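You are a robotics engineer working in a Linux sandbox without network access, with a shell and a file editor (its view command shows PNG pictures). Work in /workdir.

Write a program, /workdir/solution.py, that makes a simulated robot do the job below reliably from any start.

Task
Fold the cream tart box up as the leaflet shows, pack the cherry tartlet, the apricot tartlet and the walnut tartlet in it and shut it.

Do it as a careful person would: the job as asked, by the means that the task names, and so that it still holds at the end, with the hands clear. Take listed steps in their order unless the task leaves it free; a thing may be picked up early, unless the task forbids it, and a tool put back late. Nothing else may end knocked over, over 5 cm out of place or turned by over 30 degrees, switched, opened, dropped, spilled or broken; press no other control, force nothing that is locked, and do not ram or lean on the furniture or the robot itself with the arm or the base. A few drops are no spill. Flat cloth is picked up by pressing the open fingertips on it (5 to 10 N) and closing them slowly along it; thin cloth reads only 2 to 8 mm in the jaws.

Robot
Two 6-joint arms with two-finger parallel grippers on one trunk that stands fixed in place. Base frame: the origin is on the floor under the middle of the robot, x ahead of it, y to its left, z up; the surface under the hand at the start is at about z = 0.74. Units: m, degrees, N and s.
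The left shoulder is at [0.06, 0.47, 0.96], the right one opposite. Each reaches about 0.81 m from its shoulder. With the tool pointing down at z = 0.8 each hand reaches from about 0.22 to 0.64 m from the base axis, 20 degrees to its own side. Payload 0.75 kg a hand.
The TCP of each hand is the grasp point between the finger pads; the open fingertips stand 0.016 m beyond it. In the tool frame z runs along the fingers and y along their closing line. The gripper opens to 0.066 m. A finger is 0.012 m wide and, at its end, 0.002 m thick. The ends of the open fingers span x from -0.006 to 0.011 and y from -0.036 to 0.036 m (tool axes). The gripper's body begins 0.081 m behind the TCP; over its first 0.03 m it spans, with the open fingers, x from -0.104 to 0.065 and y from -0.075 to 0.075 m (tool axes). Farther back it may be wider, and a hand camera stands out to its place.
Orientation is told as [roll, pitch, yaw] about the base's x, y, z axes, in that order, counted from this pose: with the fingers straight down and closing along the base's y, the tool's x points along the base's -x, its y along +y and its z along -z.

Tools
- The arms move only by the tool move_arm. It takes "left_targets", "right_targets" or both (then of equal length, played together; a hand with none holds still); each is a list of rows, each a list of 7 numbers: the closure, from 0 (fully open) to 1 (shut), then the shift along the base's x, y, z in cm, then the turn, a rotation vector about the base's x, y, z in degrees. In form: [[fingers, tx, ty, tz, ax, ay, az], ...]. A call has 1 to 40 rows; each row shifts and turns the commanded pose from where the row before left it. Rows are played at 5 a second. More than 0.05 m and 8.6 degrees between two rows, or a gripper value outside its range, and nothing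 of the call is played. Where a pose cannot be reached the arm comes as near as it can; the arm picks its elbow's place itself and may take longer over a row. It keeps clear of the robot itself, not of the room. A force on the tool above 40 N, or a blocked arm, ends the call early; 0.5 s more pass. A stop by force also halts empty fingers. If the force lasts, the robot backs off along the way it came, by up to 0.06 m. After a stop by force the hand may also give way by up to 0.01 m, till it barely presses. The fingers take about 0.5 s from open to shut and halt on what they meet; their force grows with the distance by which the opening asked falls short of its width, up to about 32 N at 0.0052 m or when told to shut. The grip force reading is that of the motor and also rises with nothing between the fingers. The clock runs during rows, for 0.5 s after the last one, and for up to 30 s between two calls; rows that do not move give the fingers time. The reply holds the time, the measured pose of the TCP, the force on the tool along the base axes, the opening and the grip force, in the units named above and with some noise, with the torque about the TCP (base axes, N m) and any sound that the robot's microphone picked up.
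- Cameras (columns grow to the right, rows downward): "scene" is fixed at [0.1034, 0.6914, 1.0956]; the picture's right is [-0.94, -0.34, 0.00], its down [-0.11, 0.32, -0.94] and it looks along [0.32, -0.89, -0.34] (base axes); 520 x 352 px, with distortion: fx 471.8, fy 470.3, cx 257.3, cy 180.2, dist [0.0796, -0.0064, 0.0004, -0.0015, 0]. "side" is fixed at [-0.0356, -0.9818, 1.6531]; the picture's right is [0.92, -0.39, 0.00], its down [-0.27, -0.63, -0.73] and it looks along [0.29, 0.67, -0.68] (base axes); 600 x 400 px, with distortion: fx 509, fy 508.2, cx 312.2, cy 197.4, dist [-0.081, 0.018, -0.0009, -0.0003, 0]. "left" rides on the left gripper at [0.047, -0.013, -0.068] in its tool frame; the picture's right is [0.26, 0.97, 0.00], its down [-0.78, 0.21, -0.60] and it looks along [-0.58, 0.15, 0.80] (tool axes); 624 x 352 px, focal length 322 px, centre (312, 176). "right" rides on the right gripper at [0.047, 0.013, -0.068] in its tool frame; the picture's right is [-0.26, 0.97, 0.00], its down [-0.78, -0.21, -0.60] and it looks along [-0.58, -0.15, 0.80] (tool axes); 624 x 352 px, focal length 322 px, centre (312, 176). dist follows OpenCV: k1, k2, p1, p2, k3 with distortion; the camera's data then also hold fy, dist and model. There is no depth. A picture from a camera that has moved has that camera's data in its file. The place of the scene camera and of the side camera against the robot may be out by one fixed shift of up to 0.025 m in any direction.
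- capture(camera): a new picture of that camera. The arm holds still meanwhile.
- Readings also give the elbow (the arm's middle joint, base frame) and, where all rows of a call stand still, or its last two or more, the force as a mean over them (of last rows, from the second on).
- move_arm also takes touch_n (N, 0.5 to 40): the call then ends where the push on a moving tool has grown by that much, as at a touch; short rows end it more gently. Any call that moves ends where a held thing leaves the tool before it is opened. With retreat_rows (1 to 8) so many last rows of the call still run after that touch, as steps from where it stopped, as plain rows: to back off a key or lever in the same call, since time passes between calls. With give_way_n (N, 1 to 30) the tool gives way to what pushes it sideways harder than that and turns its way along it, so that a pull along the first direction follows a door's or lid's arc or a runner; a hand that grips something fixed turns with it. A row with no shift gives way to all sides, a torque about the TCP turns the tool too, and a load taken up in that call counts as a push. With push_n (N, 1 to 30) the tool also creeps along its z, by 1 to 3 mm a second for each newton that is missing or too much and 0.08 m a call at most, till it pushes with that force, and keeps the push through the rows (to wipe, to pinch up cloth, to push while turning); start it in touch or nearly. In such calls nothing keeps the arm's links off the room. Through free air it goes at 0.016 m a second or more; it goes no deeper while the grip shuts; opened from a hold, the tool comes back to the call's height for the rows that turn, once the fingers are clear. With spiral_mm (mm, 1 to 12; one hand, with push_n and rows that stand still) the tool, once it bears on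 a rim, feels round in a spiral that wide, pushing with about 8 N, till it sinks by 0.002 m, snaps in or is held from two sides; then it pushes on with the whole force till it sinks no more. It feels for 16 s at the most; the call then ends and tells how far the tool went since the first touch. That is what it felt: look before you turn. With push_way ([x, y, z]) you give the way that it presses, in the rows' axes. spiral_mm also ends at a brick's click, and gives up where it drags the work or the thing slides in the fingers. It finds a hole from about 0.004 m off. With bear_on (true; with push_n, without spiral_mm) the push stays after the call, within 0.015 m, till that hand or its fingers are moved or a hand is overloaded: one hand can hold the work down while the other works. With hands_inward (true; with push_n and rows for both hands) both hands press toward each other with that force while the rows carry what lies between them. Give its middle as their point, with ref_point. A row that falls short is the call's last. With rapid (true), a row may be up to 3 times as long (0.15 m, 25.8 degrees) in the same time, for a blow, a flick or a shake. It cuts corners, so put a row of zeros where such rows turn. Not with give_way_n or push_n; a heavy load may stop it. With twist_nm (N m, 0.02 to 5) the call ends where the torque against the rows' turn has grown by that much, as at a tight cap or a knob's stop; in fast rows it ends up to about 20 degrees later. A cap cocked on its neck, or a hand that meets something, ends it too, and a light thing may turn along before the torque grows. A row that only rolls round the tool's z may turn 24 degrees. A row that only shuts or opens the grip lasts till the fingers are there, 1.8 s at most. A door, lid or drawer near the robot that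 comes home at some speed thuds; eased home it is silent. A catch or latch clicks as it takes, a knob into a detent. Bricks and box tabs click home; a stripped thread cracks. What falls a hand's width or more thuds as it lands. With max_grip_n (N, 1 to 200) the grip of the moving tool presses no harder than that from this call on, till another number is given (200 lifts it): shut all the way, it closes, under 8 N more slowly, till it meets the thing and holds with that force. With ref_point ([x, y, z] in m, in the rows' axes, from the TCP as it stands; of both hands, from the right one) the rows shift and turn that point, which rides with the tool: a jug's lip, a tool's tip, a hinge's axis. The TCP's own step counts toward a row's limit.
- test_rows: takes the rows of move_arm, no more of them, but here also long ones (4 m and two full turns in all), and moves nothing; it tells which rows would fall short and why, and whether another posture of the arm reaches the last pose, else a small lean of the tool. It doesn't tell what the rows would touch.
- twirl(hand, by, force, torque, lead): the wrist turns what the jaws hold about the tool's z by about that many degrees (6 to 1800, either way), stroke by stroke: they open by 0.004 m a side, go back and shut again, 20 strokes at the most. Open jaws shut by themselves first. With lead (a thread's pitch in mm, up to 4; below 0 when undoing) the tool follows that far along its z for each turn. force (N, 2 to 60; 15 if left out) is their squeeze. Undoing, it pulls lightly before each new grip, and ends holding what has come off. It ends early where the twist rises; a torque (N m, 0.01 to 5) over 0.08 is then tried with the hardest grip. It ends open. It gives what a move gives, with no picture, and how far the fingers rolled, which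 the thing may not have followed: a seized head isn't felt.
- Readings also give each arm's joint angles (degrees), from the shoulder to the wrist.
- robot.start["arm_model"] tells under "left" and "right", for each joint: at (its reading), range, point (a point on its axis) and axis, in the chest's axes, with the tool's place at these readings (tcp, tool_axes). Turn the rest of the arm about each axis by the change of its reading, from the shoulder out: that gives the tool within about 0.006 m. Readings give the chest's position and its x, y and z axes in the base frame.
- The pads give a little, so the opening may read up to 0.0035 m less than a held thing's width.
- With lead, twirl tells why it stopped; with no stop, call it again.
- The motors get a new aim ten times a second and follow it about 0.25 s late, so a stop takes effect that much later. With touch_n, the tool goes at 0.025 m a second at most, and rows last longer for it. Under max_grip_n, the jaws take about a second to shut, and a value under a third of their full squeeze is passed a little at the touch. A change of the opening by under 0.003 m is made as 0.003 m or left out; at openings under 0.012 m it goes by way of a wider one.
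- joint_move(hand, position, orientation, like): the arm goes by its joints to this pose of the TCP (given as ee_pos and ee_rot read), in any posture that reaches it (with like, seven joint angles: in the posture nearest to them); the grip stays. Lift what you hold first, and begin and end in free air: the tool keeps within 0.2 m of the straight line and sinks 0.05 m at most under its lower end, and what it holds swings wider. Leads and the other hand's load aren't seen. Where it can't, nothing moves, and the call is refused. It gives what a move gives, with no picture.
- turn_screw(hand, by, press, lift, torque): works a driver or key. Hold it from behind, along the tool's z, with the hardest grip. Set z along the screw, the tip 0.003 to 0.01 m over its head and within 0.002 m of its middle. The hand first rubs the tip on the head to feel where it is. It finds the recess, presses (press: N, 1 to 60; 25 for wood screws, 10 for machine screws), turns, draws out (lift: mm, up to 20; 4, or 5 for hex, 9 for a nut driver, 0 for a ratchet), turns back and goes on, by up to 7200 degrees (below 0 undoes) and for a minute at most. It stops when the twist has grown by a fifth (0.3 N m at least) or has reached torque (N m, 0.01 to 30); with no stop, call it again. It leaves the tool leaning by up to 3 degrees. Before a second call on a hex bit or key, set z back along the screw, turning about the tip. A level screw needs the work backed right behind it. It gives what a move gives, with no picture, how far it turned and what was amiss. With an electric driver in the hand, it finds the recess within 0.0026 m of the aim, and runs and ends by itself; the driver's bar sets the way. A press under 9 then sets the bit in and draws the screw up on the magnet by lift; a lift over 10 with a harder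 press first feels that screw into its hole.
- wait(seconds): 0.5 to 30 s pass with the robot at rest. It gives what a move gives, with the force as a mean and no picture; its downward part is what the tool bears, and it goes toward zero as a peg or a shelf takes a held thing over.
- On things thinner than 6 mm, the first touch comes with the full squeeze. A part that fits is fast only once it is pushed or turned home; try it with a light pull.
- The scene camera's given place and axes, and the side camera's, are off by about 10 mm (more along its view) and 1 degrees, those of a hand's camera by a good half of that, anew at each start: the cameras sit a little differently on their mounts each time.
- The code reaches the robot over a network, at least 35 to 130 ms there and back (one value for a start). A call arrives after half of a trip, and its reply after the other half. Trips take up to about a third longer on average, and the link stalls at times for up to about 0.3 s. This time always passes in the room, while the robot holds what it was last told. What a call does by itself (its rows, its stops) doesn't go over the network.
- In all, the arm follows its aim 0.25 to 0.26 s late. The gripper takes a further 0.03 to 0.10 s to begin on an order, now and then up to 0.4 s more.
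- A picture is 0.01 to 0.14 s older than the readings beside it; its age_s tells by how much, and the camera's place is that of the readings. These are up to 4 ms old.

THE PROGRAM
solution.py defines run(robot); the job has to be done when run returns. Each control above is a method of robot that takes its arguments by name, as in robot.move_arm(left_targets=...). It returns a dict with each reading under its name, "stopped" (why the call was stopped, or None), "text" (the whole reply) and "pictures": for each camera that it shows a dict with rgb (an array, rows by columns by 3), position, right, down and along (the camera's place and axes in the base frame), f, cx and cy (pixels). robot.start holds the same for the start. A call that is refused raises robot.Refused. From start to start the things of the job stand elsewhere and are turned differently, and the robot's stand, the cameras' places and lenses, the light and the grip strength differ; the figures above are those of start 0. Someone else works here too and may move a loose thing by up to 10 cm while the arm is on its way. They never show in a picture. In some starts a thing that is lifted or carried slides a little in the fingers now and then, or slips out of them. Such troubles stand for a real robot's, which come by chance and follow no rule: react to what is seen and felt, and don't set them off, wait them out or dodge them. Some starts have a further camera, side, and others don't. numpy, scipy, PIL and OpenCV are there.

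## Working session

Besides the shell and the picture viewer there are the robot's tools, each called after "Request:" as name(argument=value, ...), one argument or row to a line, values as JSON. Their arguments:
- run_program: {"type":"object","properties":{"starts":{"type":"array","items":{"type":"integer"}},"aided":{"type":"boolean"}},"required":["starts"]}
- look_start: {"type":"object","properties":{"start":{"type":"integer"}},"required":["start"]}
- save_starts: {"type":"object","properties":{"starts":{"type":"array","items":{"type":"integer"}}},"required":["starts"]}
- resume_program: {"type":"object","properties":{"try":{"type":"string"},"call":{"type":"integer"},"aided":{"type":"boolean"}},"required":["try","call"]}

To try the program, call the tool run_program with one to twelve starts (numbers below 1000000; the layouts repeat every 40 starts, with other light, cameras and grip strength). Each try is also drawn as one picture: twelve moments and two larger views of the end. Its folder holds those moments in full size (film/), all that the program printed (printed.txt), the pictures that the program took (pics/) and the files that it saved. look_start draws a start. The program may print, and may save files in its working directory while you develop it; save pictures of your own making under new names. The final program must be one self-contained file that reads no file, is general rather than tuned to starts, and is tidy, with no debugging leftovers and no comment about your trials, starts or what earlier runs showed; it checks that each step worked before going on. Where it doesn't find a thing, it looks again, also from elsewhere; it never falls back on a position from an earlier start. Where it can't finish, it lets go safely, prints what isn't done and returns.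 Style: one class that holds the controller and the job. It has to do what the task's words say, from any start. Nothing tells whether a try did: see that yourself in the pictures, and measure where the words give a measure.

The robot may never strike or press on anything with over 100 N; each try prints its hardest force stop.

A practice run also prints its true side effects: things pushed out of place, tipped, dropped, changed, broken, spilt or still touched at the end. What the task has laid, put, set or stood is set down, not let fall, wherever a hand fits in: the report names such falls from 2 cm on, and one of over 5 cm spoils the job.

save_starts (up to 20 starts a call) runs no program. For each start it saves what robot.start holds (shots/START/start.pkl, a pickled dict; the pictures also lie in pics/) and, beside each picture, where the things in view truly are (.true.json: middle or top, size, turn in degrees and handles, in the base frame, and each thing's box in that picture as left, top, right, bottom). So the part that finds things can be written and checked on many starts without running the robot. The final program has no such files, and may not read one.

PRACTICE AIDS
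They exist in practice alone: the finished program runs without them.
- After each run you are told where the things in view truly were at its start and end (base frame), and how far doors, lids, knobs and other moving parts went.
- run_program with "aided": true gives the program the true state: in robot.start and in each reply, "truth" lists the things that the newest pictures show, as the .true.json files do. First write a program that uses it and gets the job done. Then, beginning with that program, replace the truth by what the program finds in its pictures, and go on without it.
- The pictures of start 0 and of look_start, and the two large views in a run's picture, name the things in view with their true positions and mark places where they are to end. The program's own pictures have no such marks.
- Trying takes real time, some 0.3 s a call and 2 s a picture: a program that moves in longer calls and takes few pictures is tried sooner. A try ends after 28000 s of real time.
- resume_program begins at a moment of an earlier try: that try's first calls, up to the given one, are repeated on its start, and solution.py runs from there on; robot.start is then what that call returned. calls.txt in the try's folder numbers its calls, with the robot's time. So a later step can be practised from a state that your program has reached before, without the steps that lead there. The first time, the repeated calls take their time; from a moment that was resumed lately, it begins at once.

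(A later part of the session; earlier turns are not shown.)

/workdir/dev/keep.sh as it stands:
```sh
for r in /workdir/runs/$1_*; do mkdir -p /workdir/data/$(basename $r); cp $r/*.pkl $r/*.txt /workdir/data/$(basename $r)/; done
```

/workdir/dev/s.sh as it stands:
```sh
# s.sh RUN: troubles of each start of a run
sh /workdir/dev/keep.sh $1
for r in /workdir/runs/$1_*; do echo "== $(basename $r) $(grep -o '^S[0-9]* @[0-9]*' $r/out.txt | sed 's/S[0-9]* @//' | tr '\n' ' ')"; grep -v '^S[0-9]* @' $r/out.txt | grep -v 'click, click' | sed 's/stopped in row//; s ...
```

Request:
run_program(
  starts=[15,20,24,31,2,30],
  aided=true,
)

```text
start 15: the program ran to its end; ended at 948 s after 364 calls; force stops 0; side effects: none; picture: runs/079_start15/film.png
truly, at the start (base frame, m): cream tart box middle [0.47, -0.164, 0.741], turned 167.0 degrees; cherry tartlet middle [0.348, 0.122, 0.754], turned -93.0 degrees; cream tart box inside top [0.47, -0.165, 0.743], turned 167.0 degrees; apricot tartlet middle [0.43, 0.114, 0.754], turned -53.0 degrees; walnut tartlet middle [0.511, 0.105, 0.754], turned -13.0 degrees; cream tart box right back ear middle [0.325, -0.249, 0.741], turned to 0.0 degrees (shut 90.0, open 0.0); cream tart box right side middle [0.35, -0.136, 0.741], turned to 0.0 degrees (shut 90.0, open 0.0); cream tart box back wall middle [0.444, -0.277, 0.741], turned to -0.0 degrees (shut 90.0, open 0.0); cream tart box right lid wing middle [0.308, -0.364, 0.741], turned to 0.0 degrees (shut 90.0, open 0.0); black baking tray middle [0.43, 0.114, 0.746], turned -93.0 degrees; cream tart box lid middle [0.419, -0.386, 0.741], turned to 0.0 degrees (shut 90.0, open 0.0); cream tart box right front ear middle [0.377, -0.022, 0.741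], turned to -0.0 degrees (shut 90.0, open 0.0); cream tart box front wall middle [0.496, -0.05, 0.741], turned to -0.0 degrees (shut 90.0, open 0.0); cream tart box left back ear middle [0.563, -0.304, 0.741], turned to 0.0 degrees (shut 90.0, open 0.0); cream tart box left side middle [0.589, -0.191, 0.741], turned to 0.0 degrees (shut 90.0, open 0.0); cream tart box wall top middle [0.502, -0.022, 0.741], turned to -0.0 degrees (shut 90.0, open 0.0)
truly, at the end (base frame, m): cream tart box middle [0.347, -0.064, 0.741], turned -180.0 degrees; cherry tartlet middle [0.305, -0.082, 0.752], turned -71.0 degrees; apricot tartlet middle [0.378, -0.077, 0.752], turned -69.0 degrees; walnut tartlet middle [0.344, -0.023, 0.752], turned -36.0 degrees; cream tart box wall top middle [0.347, 0.024, 0.792], turned to 81.6 degrees (shut 90.0, open 0.0); cream tart box front wall middle [0.347, 0.028, 0.767], turned to 89.5 degrees (shut 90.0, open 0.0); cream tart box inner wall middle [0.347, 0.02, 0.768], turned to 97.5 degrees (shut 90.0, open 0.0); cream tart box lid flap middle [0.347, 0.016, 0.764], turned to 86.2 degrees (shut 90.0, open 0.0); cream tart box left front ear middle [0.415, 0.025, 0.767], turned to 89.6 degrees (shut 90.0, open 0.0); cream tart box right front ear middle [0.278, 0.024, 0.767], turned to 89.6 degrees (shut 90.0, open 0.0); cream tart box lid middle [0.347, -0.071, 0.788], turned to 93.8 degrees (shut 90.0, open 0.0); black baking tray middle [0.43, 0.113, 0.746], turned -93.0 degrees; cream tart box back wall middle [0.348, -0.157, 0.767], turned to 88.4 degrees (shut 90.0, open 0.0); cream tart box right back ear middle [0.278, -0.153, 0.767], turned to 89.9 degrees (shut 90.0, open 0.0); cream tart box left lid wing middle [0.441, -0.067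, 0.769], turned to 87.9 degrees (shut 90.0, open 0.0); cream tart box left side middle [0.445, -0.063, 0.767], turned to 89.6 degrees (shut 90.0, open 0.0)
truly, parts that move: cream tart box right back ear turns from 90 (shut) to 0 (open) degrees: 0 at the start, -0.5 to 146.7 on the way, 89.9 at the end; cream tart box right side turns from 90 (shut) to 0 (open) degrees: 0 at the start, 0 to 134.5 on the way, 89.6 at the end; cream tart box back wall turns from 90 (shut) to 0 (open) degrees: -0 at the start, -0.6 to 90.5 on the way, 88.4 at the end; cream tart box right lid wing turns from 90 (shut) to 0 (open) degrees: 0 at the start, 0 to 143.7 on the way, 87.9 at the end; cream tart box lid turns from 90 (shut) to 0 (open) degrees: 0 at the start, -5.6 to 93.8 on the way, 93.8 at the end; cream tart box right front ear turns from 90 (shut) to 0 (open) degrees: -0 at the start, -3.1 to 147.1 on the way, 89.6 at the end; cream tart box front wall turns from 90 (shut) to 0 (open) degrees: -0 at the start, -3.3 to 91.2 on the way, 89.5 at the end; cream tart box left back ear turns from 90 (shut) to 0 (open) degrees: 0 at the start, -2.2 to 147.4 on the way, 89.9 at the end

start 20: the program ran to its end; ended at 880 s after 348 calls; force stops 0; side effects: none; picture: runs/079_start20/film.png
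truly, at the start (base frame, m): cream tart box middle [0.331, -0.157, 0.741], turned 168.0 degrees; cherry tartlet middle [0.291, 0.174, 0.754], turned -115.0 degrees; cream tart box inside top [0.331, -0.159, 0.743], turned 168.0 degrees; apricot tartlet middle [0.364, 0.136, 0.754], turned -75.0 degrees; walnut tartlet middle [0.436, 0.097, 0.754], turned -35.0 degrees; cream tart box left side middle [0.451, -0.183, 0.741], turned to 0.0 degrees (shut 90.0, open 0.0); cream tart box back wall middle [0.306, -0.271, 0.741], turned to -0.0 degrees (shut 90.0, open 0.0); black baking tray middle [0.364, 0.136, 0.746], turned -115.0 degrees; cream tart box left back ear middle [0.426, -0.297, 0.741], turned to 0.0 degrees (shut 90.0, open 0.0); cream tart box front wall middle [0.356, -0.043, 0.741], turned to -0.0 degrees (shut 90.0, open 0.0); cream tart box left front ear middle [0.476, -0.068, 0.741], turned to -0.0 degrees (shut 90.0, open 0.0); cream tart box right side middle [0.211, -0.131, 0.741], turned to 0.0 degrees (shut 90.0, open 0.0); cream tart box inner wall middle [0.368, 0.012, 0.741], turned to 0.0 degrees (shut 90.0, open 0.0); cream tart box wall top middle [0.362, -0.015, 0.741], turned to -0.0 degrees (shut 90.0, open 0.0); cream tart box right back ear middle [0.187, -0.245, 0.741], turned to 0.0 degrees (shut 90.0, open 0.0); tart box leaflet middle [0.654, -0.265, 0.873], turned -84.0 degrees
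truly, at the end (base frame, m): cream tart box middle [0.344, -0.07, 0.741], turned -179.0 degrees; cherry tartlet middle [0.335, -0.032, 0.752], turned -70.0 degrees; cream tart box inside top [0.344, -0.072, 0.743], turned -179.0 degrees; apricot tartlet middle [0.38, -0.089, 0.752], turned -46.0 degrees; walnut tartlet middle [0.3, -0.088, 0.752], turned -57.0 degrees; cream tart box wall top middle [0.342, 0.018, 0.792], turned to 83.0 degrees (shut 90.0, open 0.0); cream tart box front wall middle [0.342, 0.021, 0.767], turned to 89.5 degrees (shut 90.0, open 0.0); cream tart box inner wall middle [0.343, 0.014, 0.768], turned to 96.2 degrees (shut 90.0, open 0.0); cream tart box lid flap middle [0.343, 0.01, 0.764], turned to 86.7 degrees (shut 90.0, open 0.0); cream tart box right front ear middle [0.274, 0.017, 0.767], turned to 89.6 degrees (shut 90.0, open 0.0); cream tart box left front ear middle [0.411, 0.019, 0.767], turned to 89.6 degrees (shut 90.0, open 0.0); cream tart box lid middle [0.344, -0.076, 0.788], turned to 93.3 degrees (shut 90.0, open 0.0); black baking tray middle [0.364, 0.136, 0.746], turned -115.0 degrees; cream tart box back wall middle [0.345, -0.163, 0.767], turned to 88.9 degrees (shut 90.0, open 0.0); cream tart box right lid wing middle [0.25, -0.075, 0.769], turned to 87.9 degrees (shut 90.0, open 0.0); cream tart box left lid wing middle [0.438, -0.072, 0.769], turned to 87.9 degrees (shut 90.0, open 0.0)
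truly, parts that move: cream tart box left side turns from 90 (shut) to 0 (open) degrees: 0 at the start, 0 to 136.1 on the way, 89.6 at the end; cream tart box back wall turns from 90 (shut) to 0 (open) degrees: -0 at the start, -1.8 to 90.5 on the way, 88.9 at the end; cream tart box left back ear turns from 90 (shut) to 0 (open) degrees: 0 at the start, -2.4 to 147.4 on the way, 91.4 at the end; cream tart box front wall turns from 90 (shut) to 0 (open) degrees: -0 at the start, -0.5 to 90.5 on the way, 89.5 at the end; cream tart box left front ear turns from 90 (shut) to 0 (open) degrees: -0 at the start, -2.3 to 146.4 on the way, 89.6 at the end; cream tart box right side turns from 90 (shut) to 0 (open) degrees: 0 at the start, 0 to 134.5 on the way, 89.6 at the end; cream tart box inner wall turns from 90 (shut) to 0 (open) degrees: 0 at the start, 0 to 109 on the way, 96.2 at the end; cream tart box wall top turns from 90 (shut) to 0 (open) degrees: -0 at the start, -0.2 to 95.6 on the way, 83 at the end

start 24: the program ran to its end; ended at 936 s after 342 calls; force stops 1, the hardest at 40 N; side effects: none; picture: runs/079_start24/film.png
truly, at the start (base frame, m): cream tart box middle [0.346, -0.061, 0.741], turned -166.0 degrees; cherry tartlet middle [0.384, 0.289, 0.754], turned 121.0 degrees; cream tart box inside top [0.346, -0.062, 0.743], turned -166.0 degrees; apricot tartlet middle [0.312, 0.25, 0.754], turned 161.0 degrees; walnut tartlet middle [0.24, 0.211, 0.754], turned -159.0 degrees; cream tart box front wall middle [0.319, 0.053, 0.741], turned to -0.0 degrees (shut 90.0, open 0.0); cream tart box left side middle [0.465, -0.032, 0.741], turned to 0.0 degrees (shut 90.0, open 0.0); cream tart box wall top middle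 [0.312, 0.08, 0.741], turned to -0.0 degrees (shut 90.0, open 0.0); cream tart box right side middle [0.227, -0.09, 0.741], turned to 0.0 degrees (shut 90.0, open 0.0); cream tart box back wall middle [0.373, -0.174, 0.741], turned to -0.0 degrees (shut 90.0, open 0.0); black baking tray middle [0.312, 0.25, 0.746], turned 121.0 degrees; cream tart box inner wall middle [0.305, 0.107, 0.741], turned to 0.0 degrees (shut 90.0, open 0.0); cream tart box left front ear middle [0.438, 0.082, 0.741], turned to -0.0 degrees (shut 90.0, open 0.0); cream tart box right front ear middle [0.199, 0.025, 0.741], turned to -0.0 degrees (shut 90.0, open 0.0); cream tart box left back ear middle [0.492, -0.145, 0.741], turned to 0.0 degrees (shut 90.0, open 0.0); cream tart box right back ear middle [0.254, -0.202, 0.741], turned to 0.0 degrees (shut 90.0, open 0.0)
truly, at the end (base frame, m): cream tart box middle [0.337, -0.068, 0.741], turned -180.0 degrees; cherry tartlet middle [0.293, -0.09, 0.752], turned 145.0 degrees; cream tart box inside top [0.337, -0.07, 0.743], turned -180.0 degrees; apricot tartlet middle [0.372, -0.084, 0.752], turned -168.0 degrees; walnut tartlet middle [0.336, -0.032, 0.752], turned -72.0 degrees; cream tart box wall top middle [0.337, 0.021, 0.792], turned to 82.1 degrees (shut 90.0, open 0.0); cream tart box front wall middle [0.337, 0.024, 0.767], turned to 89.5 degrees (shut 90.0, open 0.0); cream tart box inner wall middle [0.337, 0.017, 0.768], turned to 97.0 degrees (shut 90.0, open 0.0); cream tart box lid flap middle [0.337, 0.013, 0.764], turned to 86.8 degrees (shut 90.0, open 0.0); cream tart box left front ear middle [0.405, 0.021, 0.767], turned to 89.6 degrees (shut 90.0, open 0.0); cream tart box right front ear middle [0.268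, 0.021, 0.767], turned to 89.6 degrees (shut 90.0, open 0.0); cream tart box lid middle [0.337, -0.074, 0.788], turned to 93.2 degrees (shut 90.0, open 0.0); cream tart box back wall middle [0.337, -0.16, 0.767], turned to 89.0 degrees (shut 90.0, open 0.0); cream tart box right back ear middle [0.267, -0.155, 0.767], turned to 91.5 degrees (shut 90.0, open 0.0); cream tart box left lid wing middle [0.43, -0.071, 0.769], turned to 87.9 degrees (shut 90.0, open 0.0); cream tart box left side middle [0.434, -0.068, 0.767], turned to 89.6 degrees (shut 90.0, open 0.0)
truly, parts that move: cream tart box front wall turns from 90 (shut) to 0 (open) degrees: -0 at the start, -3.2 to 90 on the way, 89.5 at the end; cream tart box left side turns from 90 (shut) to 0 (open) degrees: 0 at the start, 0 to 135.7 on the way, 89.6 at the end; cream tart box wall top turns from 90 (shut) to 0 (open) degrees: -0 at the start, -0.2 to 100.3 on the way, 82.1 at the end; cream tart box right side turns from 90 (shut) to 0 (open) degrees: 0 at the start, 0 to 135.1 on the way, 89.6 at the end; cream tart box back wall turns from 90 (shut) to 0 (open) degrees: -0 at the start, -0.6 to 90.5 on the way, 89 at the end; cream tart box inner wall turns from 90 (shut) to 0 (open) degrees: 0 at the start, 0 to 109.3 on the way, 97 at the end; cream tart box left front ear turns from 90 (shut) to 0 (open) degrees: -0 at the start, -1.8 to 147 on the way, 89.6 at the end; cream tart box right front ear turns from 90 (shut) to 0 (open) degrees: -0 at the start, -2.8 to 146.3 on the way, 89.6 at the end

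start 31: the program ran to its end; ended at 862 s after 324 calls; force stops 0; side effects: none; picture: runs/079_start31/film.png
truly, at the start (base frame, m): cream tart box middle [0.357, -0.037, 0.741], turned -164.0 degrees; cherry tartlet middle [0.27, 0.222, 0.754], turned -12.0 degrees; cream tart box inside top [0.358, -0.038, 0.743], turned -164.0 degrees; apricot tartlet middle [0.291, 0.302, 0.754], turned 28.0 degrees; walnut tartlet middle [0.312, 0.381, 0.754], turned 68.0 degrees; cream tart box right side middle [0.24, -0.071, 0.741], turned to 0.0 degrees (shut 90.0, open 0.0); cream tart box front wall middle [0.324, 0.075, 0.741], turned to -0.0 degrees (shut 90.0, open 0.0); cream tart box right front ear middle [0.207, 0.042, 0.741], turned to -0.0 degrees (shut 90.0, open 0.0); cream tart box wall top middle [0.317, 0.103, 0.741], turned to -0.0 degrees (shut 90.0, open 0.0); black baking tray middle [0.291, 0.302, 0.746], turned -12.0 degrees; cream tart box inner wall middle [0.309, 0.129, 0.741], turned to 0.0 degrees (shut 90.0, open 0.0); cream tart box back wall middle [0.39, -0.149, 0.741], turned to -0.0 degrees (shut 90.0, open 0.0); cream tart box right back ear middle [0.272, -0.183, 0.741], turned to 0.0 degrees (shut 90.0, open 0.0); cream tart box left side middle [0.475, -0.002, 0.741], turned to 0.0 degrees (shut 90.0, open 0.0); cream tart box left front ear middle [0.442, 0.11, 0.741], turned to -0.0 degrees (shut 90.0, open 0.0); cream tart box left back ear middle [0.508, -0.114, 0.741], turned to 0.0 degrees (shut 90.0, open 0.0)
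truly, at the end (base frame, m): cream tart box middle [0.342, -0.054, 0.741], turned -180.0 degrees; cherry tartlet middle [0.335, -0.015, 0.752], turned 51.0 degrees; cream tart box inside top [0.342, -0.056, 0.743], turned -180.0 degrees; apricot tartlet middle [0.378, -0.071, 0.752], turned 72.0 degrees; walnut tartlet middle [0.299, -0.072, 0.752], turned 93.0 degrees; cream tart box wall top middle [0.341, 0.034, 0.792], turned to 83.7 degrees (shut 90.0, open 0.0); cream tart box front wall middle [0.341, 0.038, 0.767], turned to 89.5 degrees (shut 90.0, open 0.0); cream tart box inner wall middle [0.341, 0.031, 0.768], turned to 95.4 degrees (shut 90.0, open 0.0); cream tart box lid flap middle [0.341, 0.026, 0.764], turned to 85.7 degrees (shut 90.0, open 0.0); cream tart box left front ear middle [0.41, 0.035, 0.767], turned to 89.6 degrees (shut 90.0, open 0.0); cream tart box lid middle [0.342, -0.061, 0.788], turned to 94.2 degrees (shut 90.0, open 0.0); cream tart box back wall middle [0.342, -0.147, 0.767], turned to 88.0 degrees (shut 90.0, open 0.0); cream tart box right back ear middle [0.272, -0.143, 0.767], turned to 90.2 degrees (shut 90.0, open 0.0); cream tart box left lid wing middle [0.435, -0.058, 0.769], turned to 87.9 degrees (shut 90.0, open 0.0); cream tart box left side middle [0.439, -0.054, 0.767], turned to 89.6 degrees (shut 90.0, open 0.0); cream tart box right lid wing middle [0.248, -0.059, 0.769], turned to 87.9 degrees (shut 90.0, open 0.0)
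truly, parts that move: cream tart box right side turns from 90 (shut) to 0 (open) degrees: 0 at the start, 0 to 135 on the way, 89.6 at the end; cream tart box front wall turns from 90 (shut) to 0 (open) degrees: -0 at the start, -2.4 to 90.5 on the way, 89.5 at the end; cream tart box right front ear turns from 90 (shut) to 0 (open) degrees: -0 at the start, -2.8 to 146.5 on the way, 89.6 at the end; cream tart box wall top turns from 90 (shut) to 0 (open) degrees: -0 at the start, -0.2 to 99.7 on the way, 83.7 at the end; cream tart box inner wall turns from 90 (shut) to 0 (open) degrees: 0 at the start, 0 to 109 on the way, 95.4 at the end; cream tart box back wall turns from 90 (shut) to 0 (open) degrees: -0 at the start, -1 to 90.5 on the way, 88 at the end; cream tart box right back ear turns from 90 (shut) to 0 (open) degrees: 0 at the start, -1 to 146.6 on the way, 90.2 at the end; cream tart box left side turns from 90 (shut) to 0 (open) degrees: 0 at the start, -0.1 to 136.2 on the way, 89.6 at the end

start 2: the program ran to its end; ended at 565 s after 227 calls; force stops 0; side effects: none; picture: runs/079_start2/film.png
truly, at the start (base frame, m): cream tart box middle [0.457, -0.129, 0.741], turned 152.0 degrees; cherry tartlet middle [0.397, 0.121, 0.754], turned 10.0 degrees; cream tart box inside top [0.456, -0.13, 0.743], turned 152.0 degrees; apricot tartlet middle [0.386, 0.202, 0.754], turned 50.0 degrees; walnut tartlet middle [0.376, 0.284, 0.754], turned 90.0 degrees; black baking tray middle [0.386, 0.202, 0.746], turned 10.0 degrees; cream tart box right front ear middle [0.404, 0.032, 0.741], turned to -0.0 degrees (shut 90.0, open 0.0); cream tart box right back ear middle [0.294, -0.174, 0.741], turned to 0.0 degrees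 (shut 90.0, open 0.0); cream tart box right side middle [0.349, -0.071, 0.741], turned to 0.0 degrees (shut 90.0, open 0.0); cream tart box back wall middle [0.402, -0.232, 0.741], turned to -0.0 degrees (shut 90.0, open 0.0); cream tart box right lid wing middle [0.249, -0.28, 0.741], turned to 0.0 degrees (shut 90.0, open 0.0); cream tart box inner wall middle [0.539, 0.024, 0.741], turned to -0.0 degrees (shut 90.0, open 0.0); cream tart box lid middle [0.349, -0.33, 0.741], turned to 0.0 degrees (shut 90.0, open 0.0); cream tart box wall top middle [0.526, -0.001, 0.741], turned to -0.0 degrees (shut 90.0, open 0.0); cream tart box front wall middle [0.512, -0.026, 0.741], turned to -0.0 degrees (shut 90.0, open 0.0); cream tart box left back ear middle [0.51, -0.289, 0.741], turned to 0.0 degrees (shut 90.0, open 0.0)
truly, at the end (base frame, m): cream tart box middle [0.31, -0.113, 0.742], turned -180.0 degrees; cherry tartlet middle [0.397, 0.121, 0.754], turned 10.0 degrees; cream tart box inside top [0.31, -0.114, 0.743], turned -180.0 degrees; apricot tartlet middle [0.386, 0.202, 0.754], turned 50.0 degrees; walnut tartlet middle [0.376, 0.284, 0.754], turned 90.0 degrees; cream tart box inner wall middle [0.31, 0.014, 0.783], turned to 6.6 degrees (shut 90.0, open 0.0); cream tart box wall top middle [0.31, 0.026, 0.758], turned to 93.6 degrees (shut 90.0, open 0.0); cream tart box right front ear middle [0.235, -0.023, 0.773], turned to 86.9 degrees (shut 90.0, open 0.0); cream tart box left front ear middle [0.385, -0.023, 0.773], turned to 86.8 degrees (shut 90.0, open 0.0); cream tart box front wall middle [0.31, 0.003, 0.748], turned to 15.0 degrees (shut 90.0, open 0.0); cream tart box right back ear middle [0.234, -0.203, 0.773], turned to 86.2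 degrees (shut 90.0, open 0.0); cream tart box left back ear middle [0.387, -0.202, 0.772], turned to 86.5 degrees (shut 90.0, open 0.0); cream tart box lid middle [0.312, -0.341, 0.741], turned to -0.0 degrees (shut 90.0, open 0.0); cream tart box back wall middle [0.311, -0.23, 0.741], turned to -0.0 degrees (shut 90.0, open 0.0); cream tart box right lid wing middle [0.199, -0.345, 0.742], turned to 0.3 degrees (shut 90.0, open 0.0); cream tart box left lid wing middle [0.424, -0.344, 0.742], turned to 0.7 degrees (shut 90.0, open 0.0)
truly, parts that move: cream tart box right front ear turns from 90 (shut) to 0 (open) degrees: -0 at the start, -3.1 to 146.8 on the way, 86.9 at the end; cream tart box right back ear turns from 90 (shut) to 0 (open) degrees: 0 at the start, -0.6 to 146.9 on the way, 86.2 at the end; cream tart box right side turns from 90 (shut) to 0 (open) degrees: 0 at the start, 0 to 134.6 on the way, 75.8 at the end; cream tart box back wall turns from 90 (shut) to 0 (open) degrees: -0 at the start, -1 to 1.4 on the way, -0 at the end; cream tart box right lid wing turns from 90 (shut) to 0 (open) degrees: 0 at the start, 0 to 0.3 on the way, 0.3 at the end; cream tart box inner wall turns from 90 (shut) to 0 (open) degrees: -0 at the start, -0 to 17.4 on the way, 6.6 at the end; cream tart box lid turns from 90 (shut) to 0 (open) degrees: 0 at the start, -0.1 to 0.7 on the way, -0 at the end; cream tart box wall top turns from 90 (shut) to 0 (open) degrees: -0 at the start, -0.2 to 156.5 on the way, 93.6 at the end

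start 30: the program ran to its end; ended at 1058 s after 410 calls; force stops 0; side effects: none; picture: runs/079_start30/film.png
truly, at the start (base frame, m): cream tart box middle [0.39, -0.19, 0.741], turned -180.0 degrees; cherry tartlet middle [0.412, 0.078, 0.754], turned -19.0 degrees; cream tart box inside top [0.39, -0.192, 0.743], turned -180.0 degrees; apricot tartlet middle [0.443, 0.154, 0.754], turned 21.0 degrees; walnut tartlet middle [0.474, 0.23, 0.754], turned 61.0 degrees; cream tart box front wall middle [0.39, -0.073, 0.741], turned to -0.0 degrees (shut 90.0, open 0.0); cream tart box right front ear middle [0.268, -0.073, 0.741], turned to -0.0 degrees (shut 90.0, open 0.0); cream tart box right side middle [0.267, -0.19, 0.741], turned to 0.0 degrees (shut 90.0, open 0.0); cream tart box wall top middle [0.39, -0.045, 0.741], turned to -0.0 degrees (shut 90.0, open 0.0); cream tart box inner wall middle [0.39, -0.017, 0.741], turned to 0.0 degrees (shut 90.0, open 0.0); black baking tray middle [0.443, 0.154, 0.746], turned -19.0 degrees; cream tart box right back ear middle [0.268, -0.306, 0.741], turned to 0.0 degrees (shut 90.0, open 0.0); cream tart box back wall middle [0.39, -0.307, 0.741], turned to -0.0 degrees (shut 90.0, open 0.0); cream tart box left front ear middle [0.513, -0.073, 0.741], turned to -0.0 degrees (shut 90.0, open 0.0); cream tart box left side middle [0.513, -0.19, 0.741], turned to 0.0 degrees (shut 90.0, open 0.0); cream tart box left back ear middle [0.513, -0.306, 0.741], turned to 0.0 degrees (shut 90.0, open 0.0)
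truly, at the end (base frame, m): cream tart box middle [0.34, -0.071, 0.741], turned -179.0 degrees; cherry tartlet middle [0.378, -0.088, 0.752], turned -32.0 degrees; cream tart box inside top [0.34, -0.072, 0.743], turned -179.0 degrees; apricot tartlet middle [0.296, -0.089, 0.752], turned -9.0 degrees; walnut tartlet middle [0.333, -0.029, 0.752], turned 86.0 degrees; cream tart box wall top middle [0.339, 0.018, 0.792], turned to 81.6 degrees (shut 90.0, open 0.0); cream tart box front wall middle [0.339, 0.021, 0.767], turned to 89.5 degrees (shut 90.0, open 0.0); cream tart box inner wall middle [0.339, 0.014, 0.768], turned to 97.5 degrees (shut 90.0, open 0.0); cream tart box lid flap middle [0.339, 0.009, 0.764], turned to 85.2 degrees (shut 90.0, open 0.0); cream tart box right front ear middle [0.27, 0.016, 0.767], turned to 89.6 degrees (shut 90.0, open 0.0); cream tart box left front ear middle [0.407, 0.019, 0.767], turned to 89.6 degrees (shut 90.0, open 0.0); cream tart box lid middle [0.34, -0.078, 0.788], turned to 94.6 degrees (shut 90.0, open 0.0); cream tart box back wall middle [0.342, -0.163, 0.767], turned to 87.6 degrees (shut 90.0, open 0.0); cream tart box right back ear middle [0.272, -0.161, 0.767], turned to 89.4 degrees (shut 90.0, open 0.0); black baking tray middle [0.444, 0.159, 0.746], turned -19.0 degrees; cream tart box right lid wing middle [0.247, -0.077, 0.769], turned to 87.9 degrees (shut 90.0, open 0.0)
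truly, parts that move: cream tart box front wall turns from 90 (shut) to 0 (open) degrees: -0 at the start, -2.2 to 90.1 on the way, 89.5 at the end; cream tart box right front ear turns from 90 (shut) to 0 (open) degrees: -0 at the start, -1 to 146.9 on the way, 89.6 at the end; cream tart box right side turns from 90 (shut) to 0 (open) degrees: 0 at the start, 0 to 134.9 on the way, 89.6 at the end; cream tart box wall top turns from 90 (shut) to 0 (open) degrees: -0 at the start, -0.2 to 100.8 on the way, 81.6 at the end; cream tart box inner wall turns from 90 (shut) to 0 (open) degrees: 0 at the start, 0 to 109.1 on the way, 97.5 at the end; cream tart box right back ear turns from 90 (shut) to 0 (open) degrees: 0 at the start, -1 to 146.8 on the way, 89.4 at the end; cream tart box back wall turns from 90 (shut) to 0 (open) degrees: -0 at the start, -1.8 to 90.5 on the way, 87.6 at the end; cream tart box left front ear turns from 90 (shut) to 0 (open) degrees: -0 at the start, -2.5 to 144 on the way, 89.6 at the end
```

```bash
cd /workdir; sh dev/s.sh 079
```

```text
== 079_start15 17 50 76 101 125 144 156 234 234 257 267 279 291 306 320 339 
192 LOOK l BAD 28/85 [-7.6 0.7 0.1] FW-7~1 WT-10~3 IW+16~3 fs+4~1 ffe-3~1
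> roll the inner wall over: the box is not as it was.
  ! 210  15 (left hand): LEFT
  ! 212  4 (left hand): LEFT
  ! 214  7 (left hand): LEFT
END @364 t948 [347 -64 0] err[-3 0 1] FW=90(-3) BW=88 LID=94(-4) FL=86 fbe=90 nbe=90(-4) nw=88
== 079_start2 17 50 77 104 129 148 169 
199 LOOK l BAD 18/91 [-1.6 -2.5 -0.2] FW+51~1 WT-12~2 IW+94~2 fs+2~1
> roll the inner wall over: the box is not as it was.
GAVE UP 227 could not roll the inner wall over [310 -113 0] err[1 -6 0] FW=15(+56) WT=94(-14) IW=7(+92) fs=76(+4) ns=76(+9)
== 079_start20 17 52 80 104 128 147 168 207 215 239 249 261 273 288 304 323 
  ! 190  24 (left hand): LEFT
  ! 194  4 (left hand): LEFT
END @348 t880 [344 -70 1] err[-10 -6 0] FW=90(-6) WT=83(-3) BW=89 LID=93(-6) FL=87(-17) fbe=91(-3) nbe=91(-5) nw=88
== 079_start24 17 49 75 99 123 142 154 215 215 237 247 259 271 285 300 317 
  ! 167  22 (left hand): LEFT
  ! 171  4 (left hand): LEFT
  ! 178  2 (right hand): the force on the tool passed its limit at 40 N (the reading  
> roll the inner wall over:  2 (right hand): the force on the tool passed its limit at 40 N (the readings are from after the stop)
185 LOOK r BAD 99/201 [3.5 4 0.7] WT-24~3 IW-66~18 fs-7~0 ffe-2~0 ns-8~0 nfe-3~1
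END @342 t935 [337 -68 0] err[6 0 0] BW=89 LID=93(-5) FL=87(-21) fbe=92(-3) nbe=92(-5) nw=88
== 079_start30 17 52 78 103 127 146 167 233 233 255 265 275 287 305 320 335 
  ! 179  15 (left hand): LEFT
  ! 181  10 (left hand): LEFT
  ! 211  14 (left hand): LEFT
  ! 215  4 (left hand): LEFT
GAVE UP 410 could not shut the lid [340 -71 1] err[-5 -1 0] BW=88 LID=95(-7) FL=85 fbe=89 nbe=89 nw=88
== 079_start31 17 53 78 103 128 147 159 192 199 222 232 242 254 269 283 299 
  ! 173  15 (left hand): LEFT
  ! 175  10 (left hand): LEFT
  ! 179  3 (left hand): LEFT
END @324 t861 [342 -54 0] err[-2 -3 -1] WT=84(-3) IW=95(+4) BW=88 LID=94(-5) FL=86 fbe=90 nbe=90 nw=88
```

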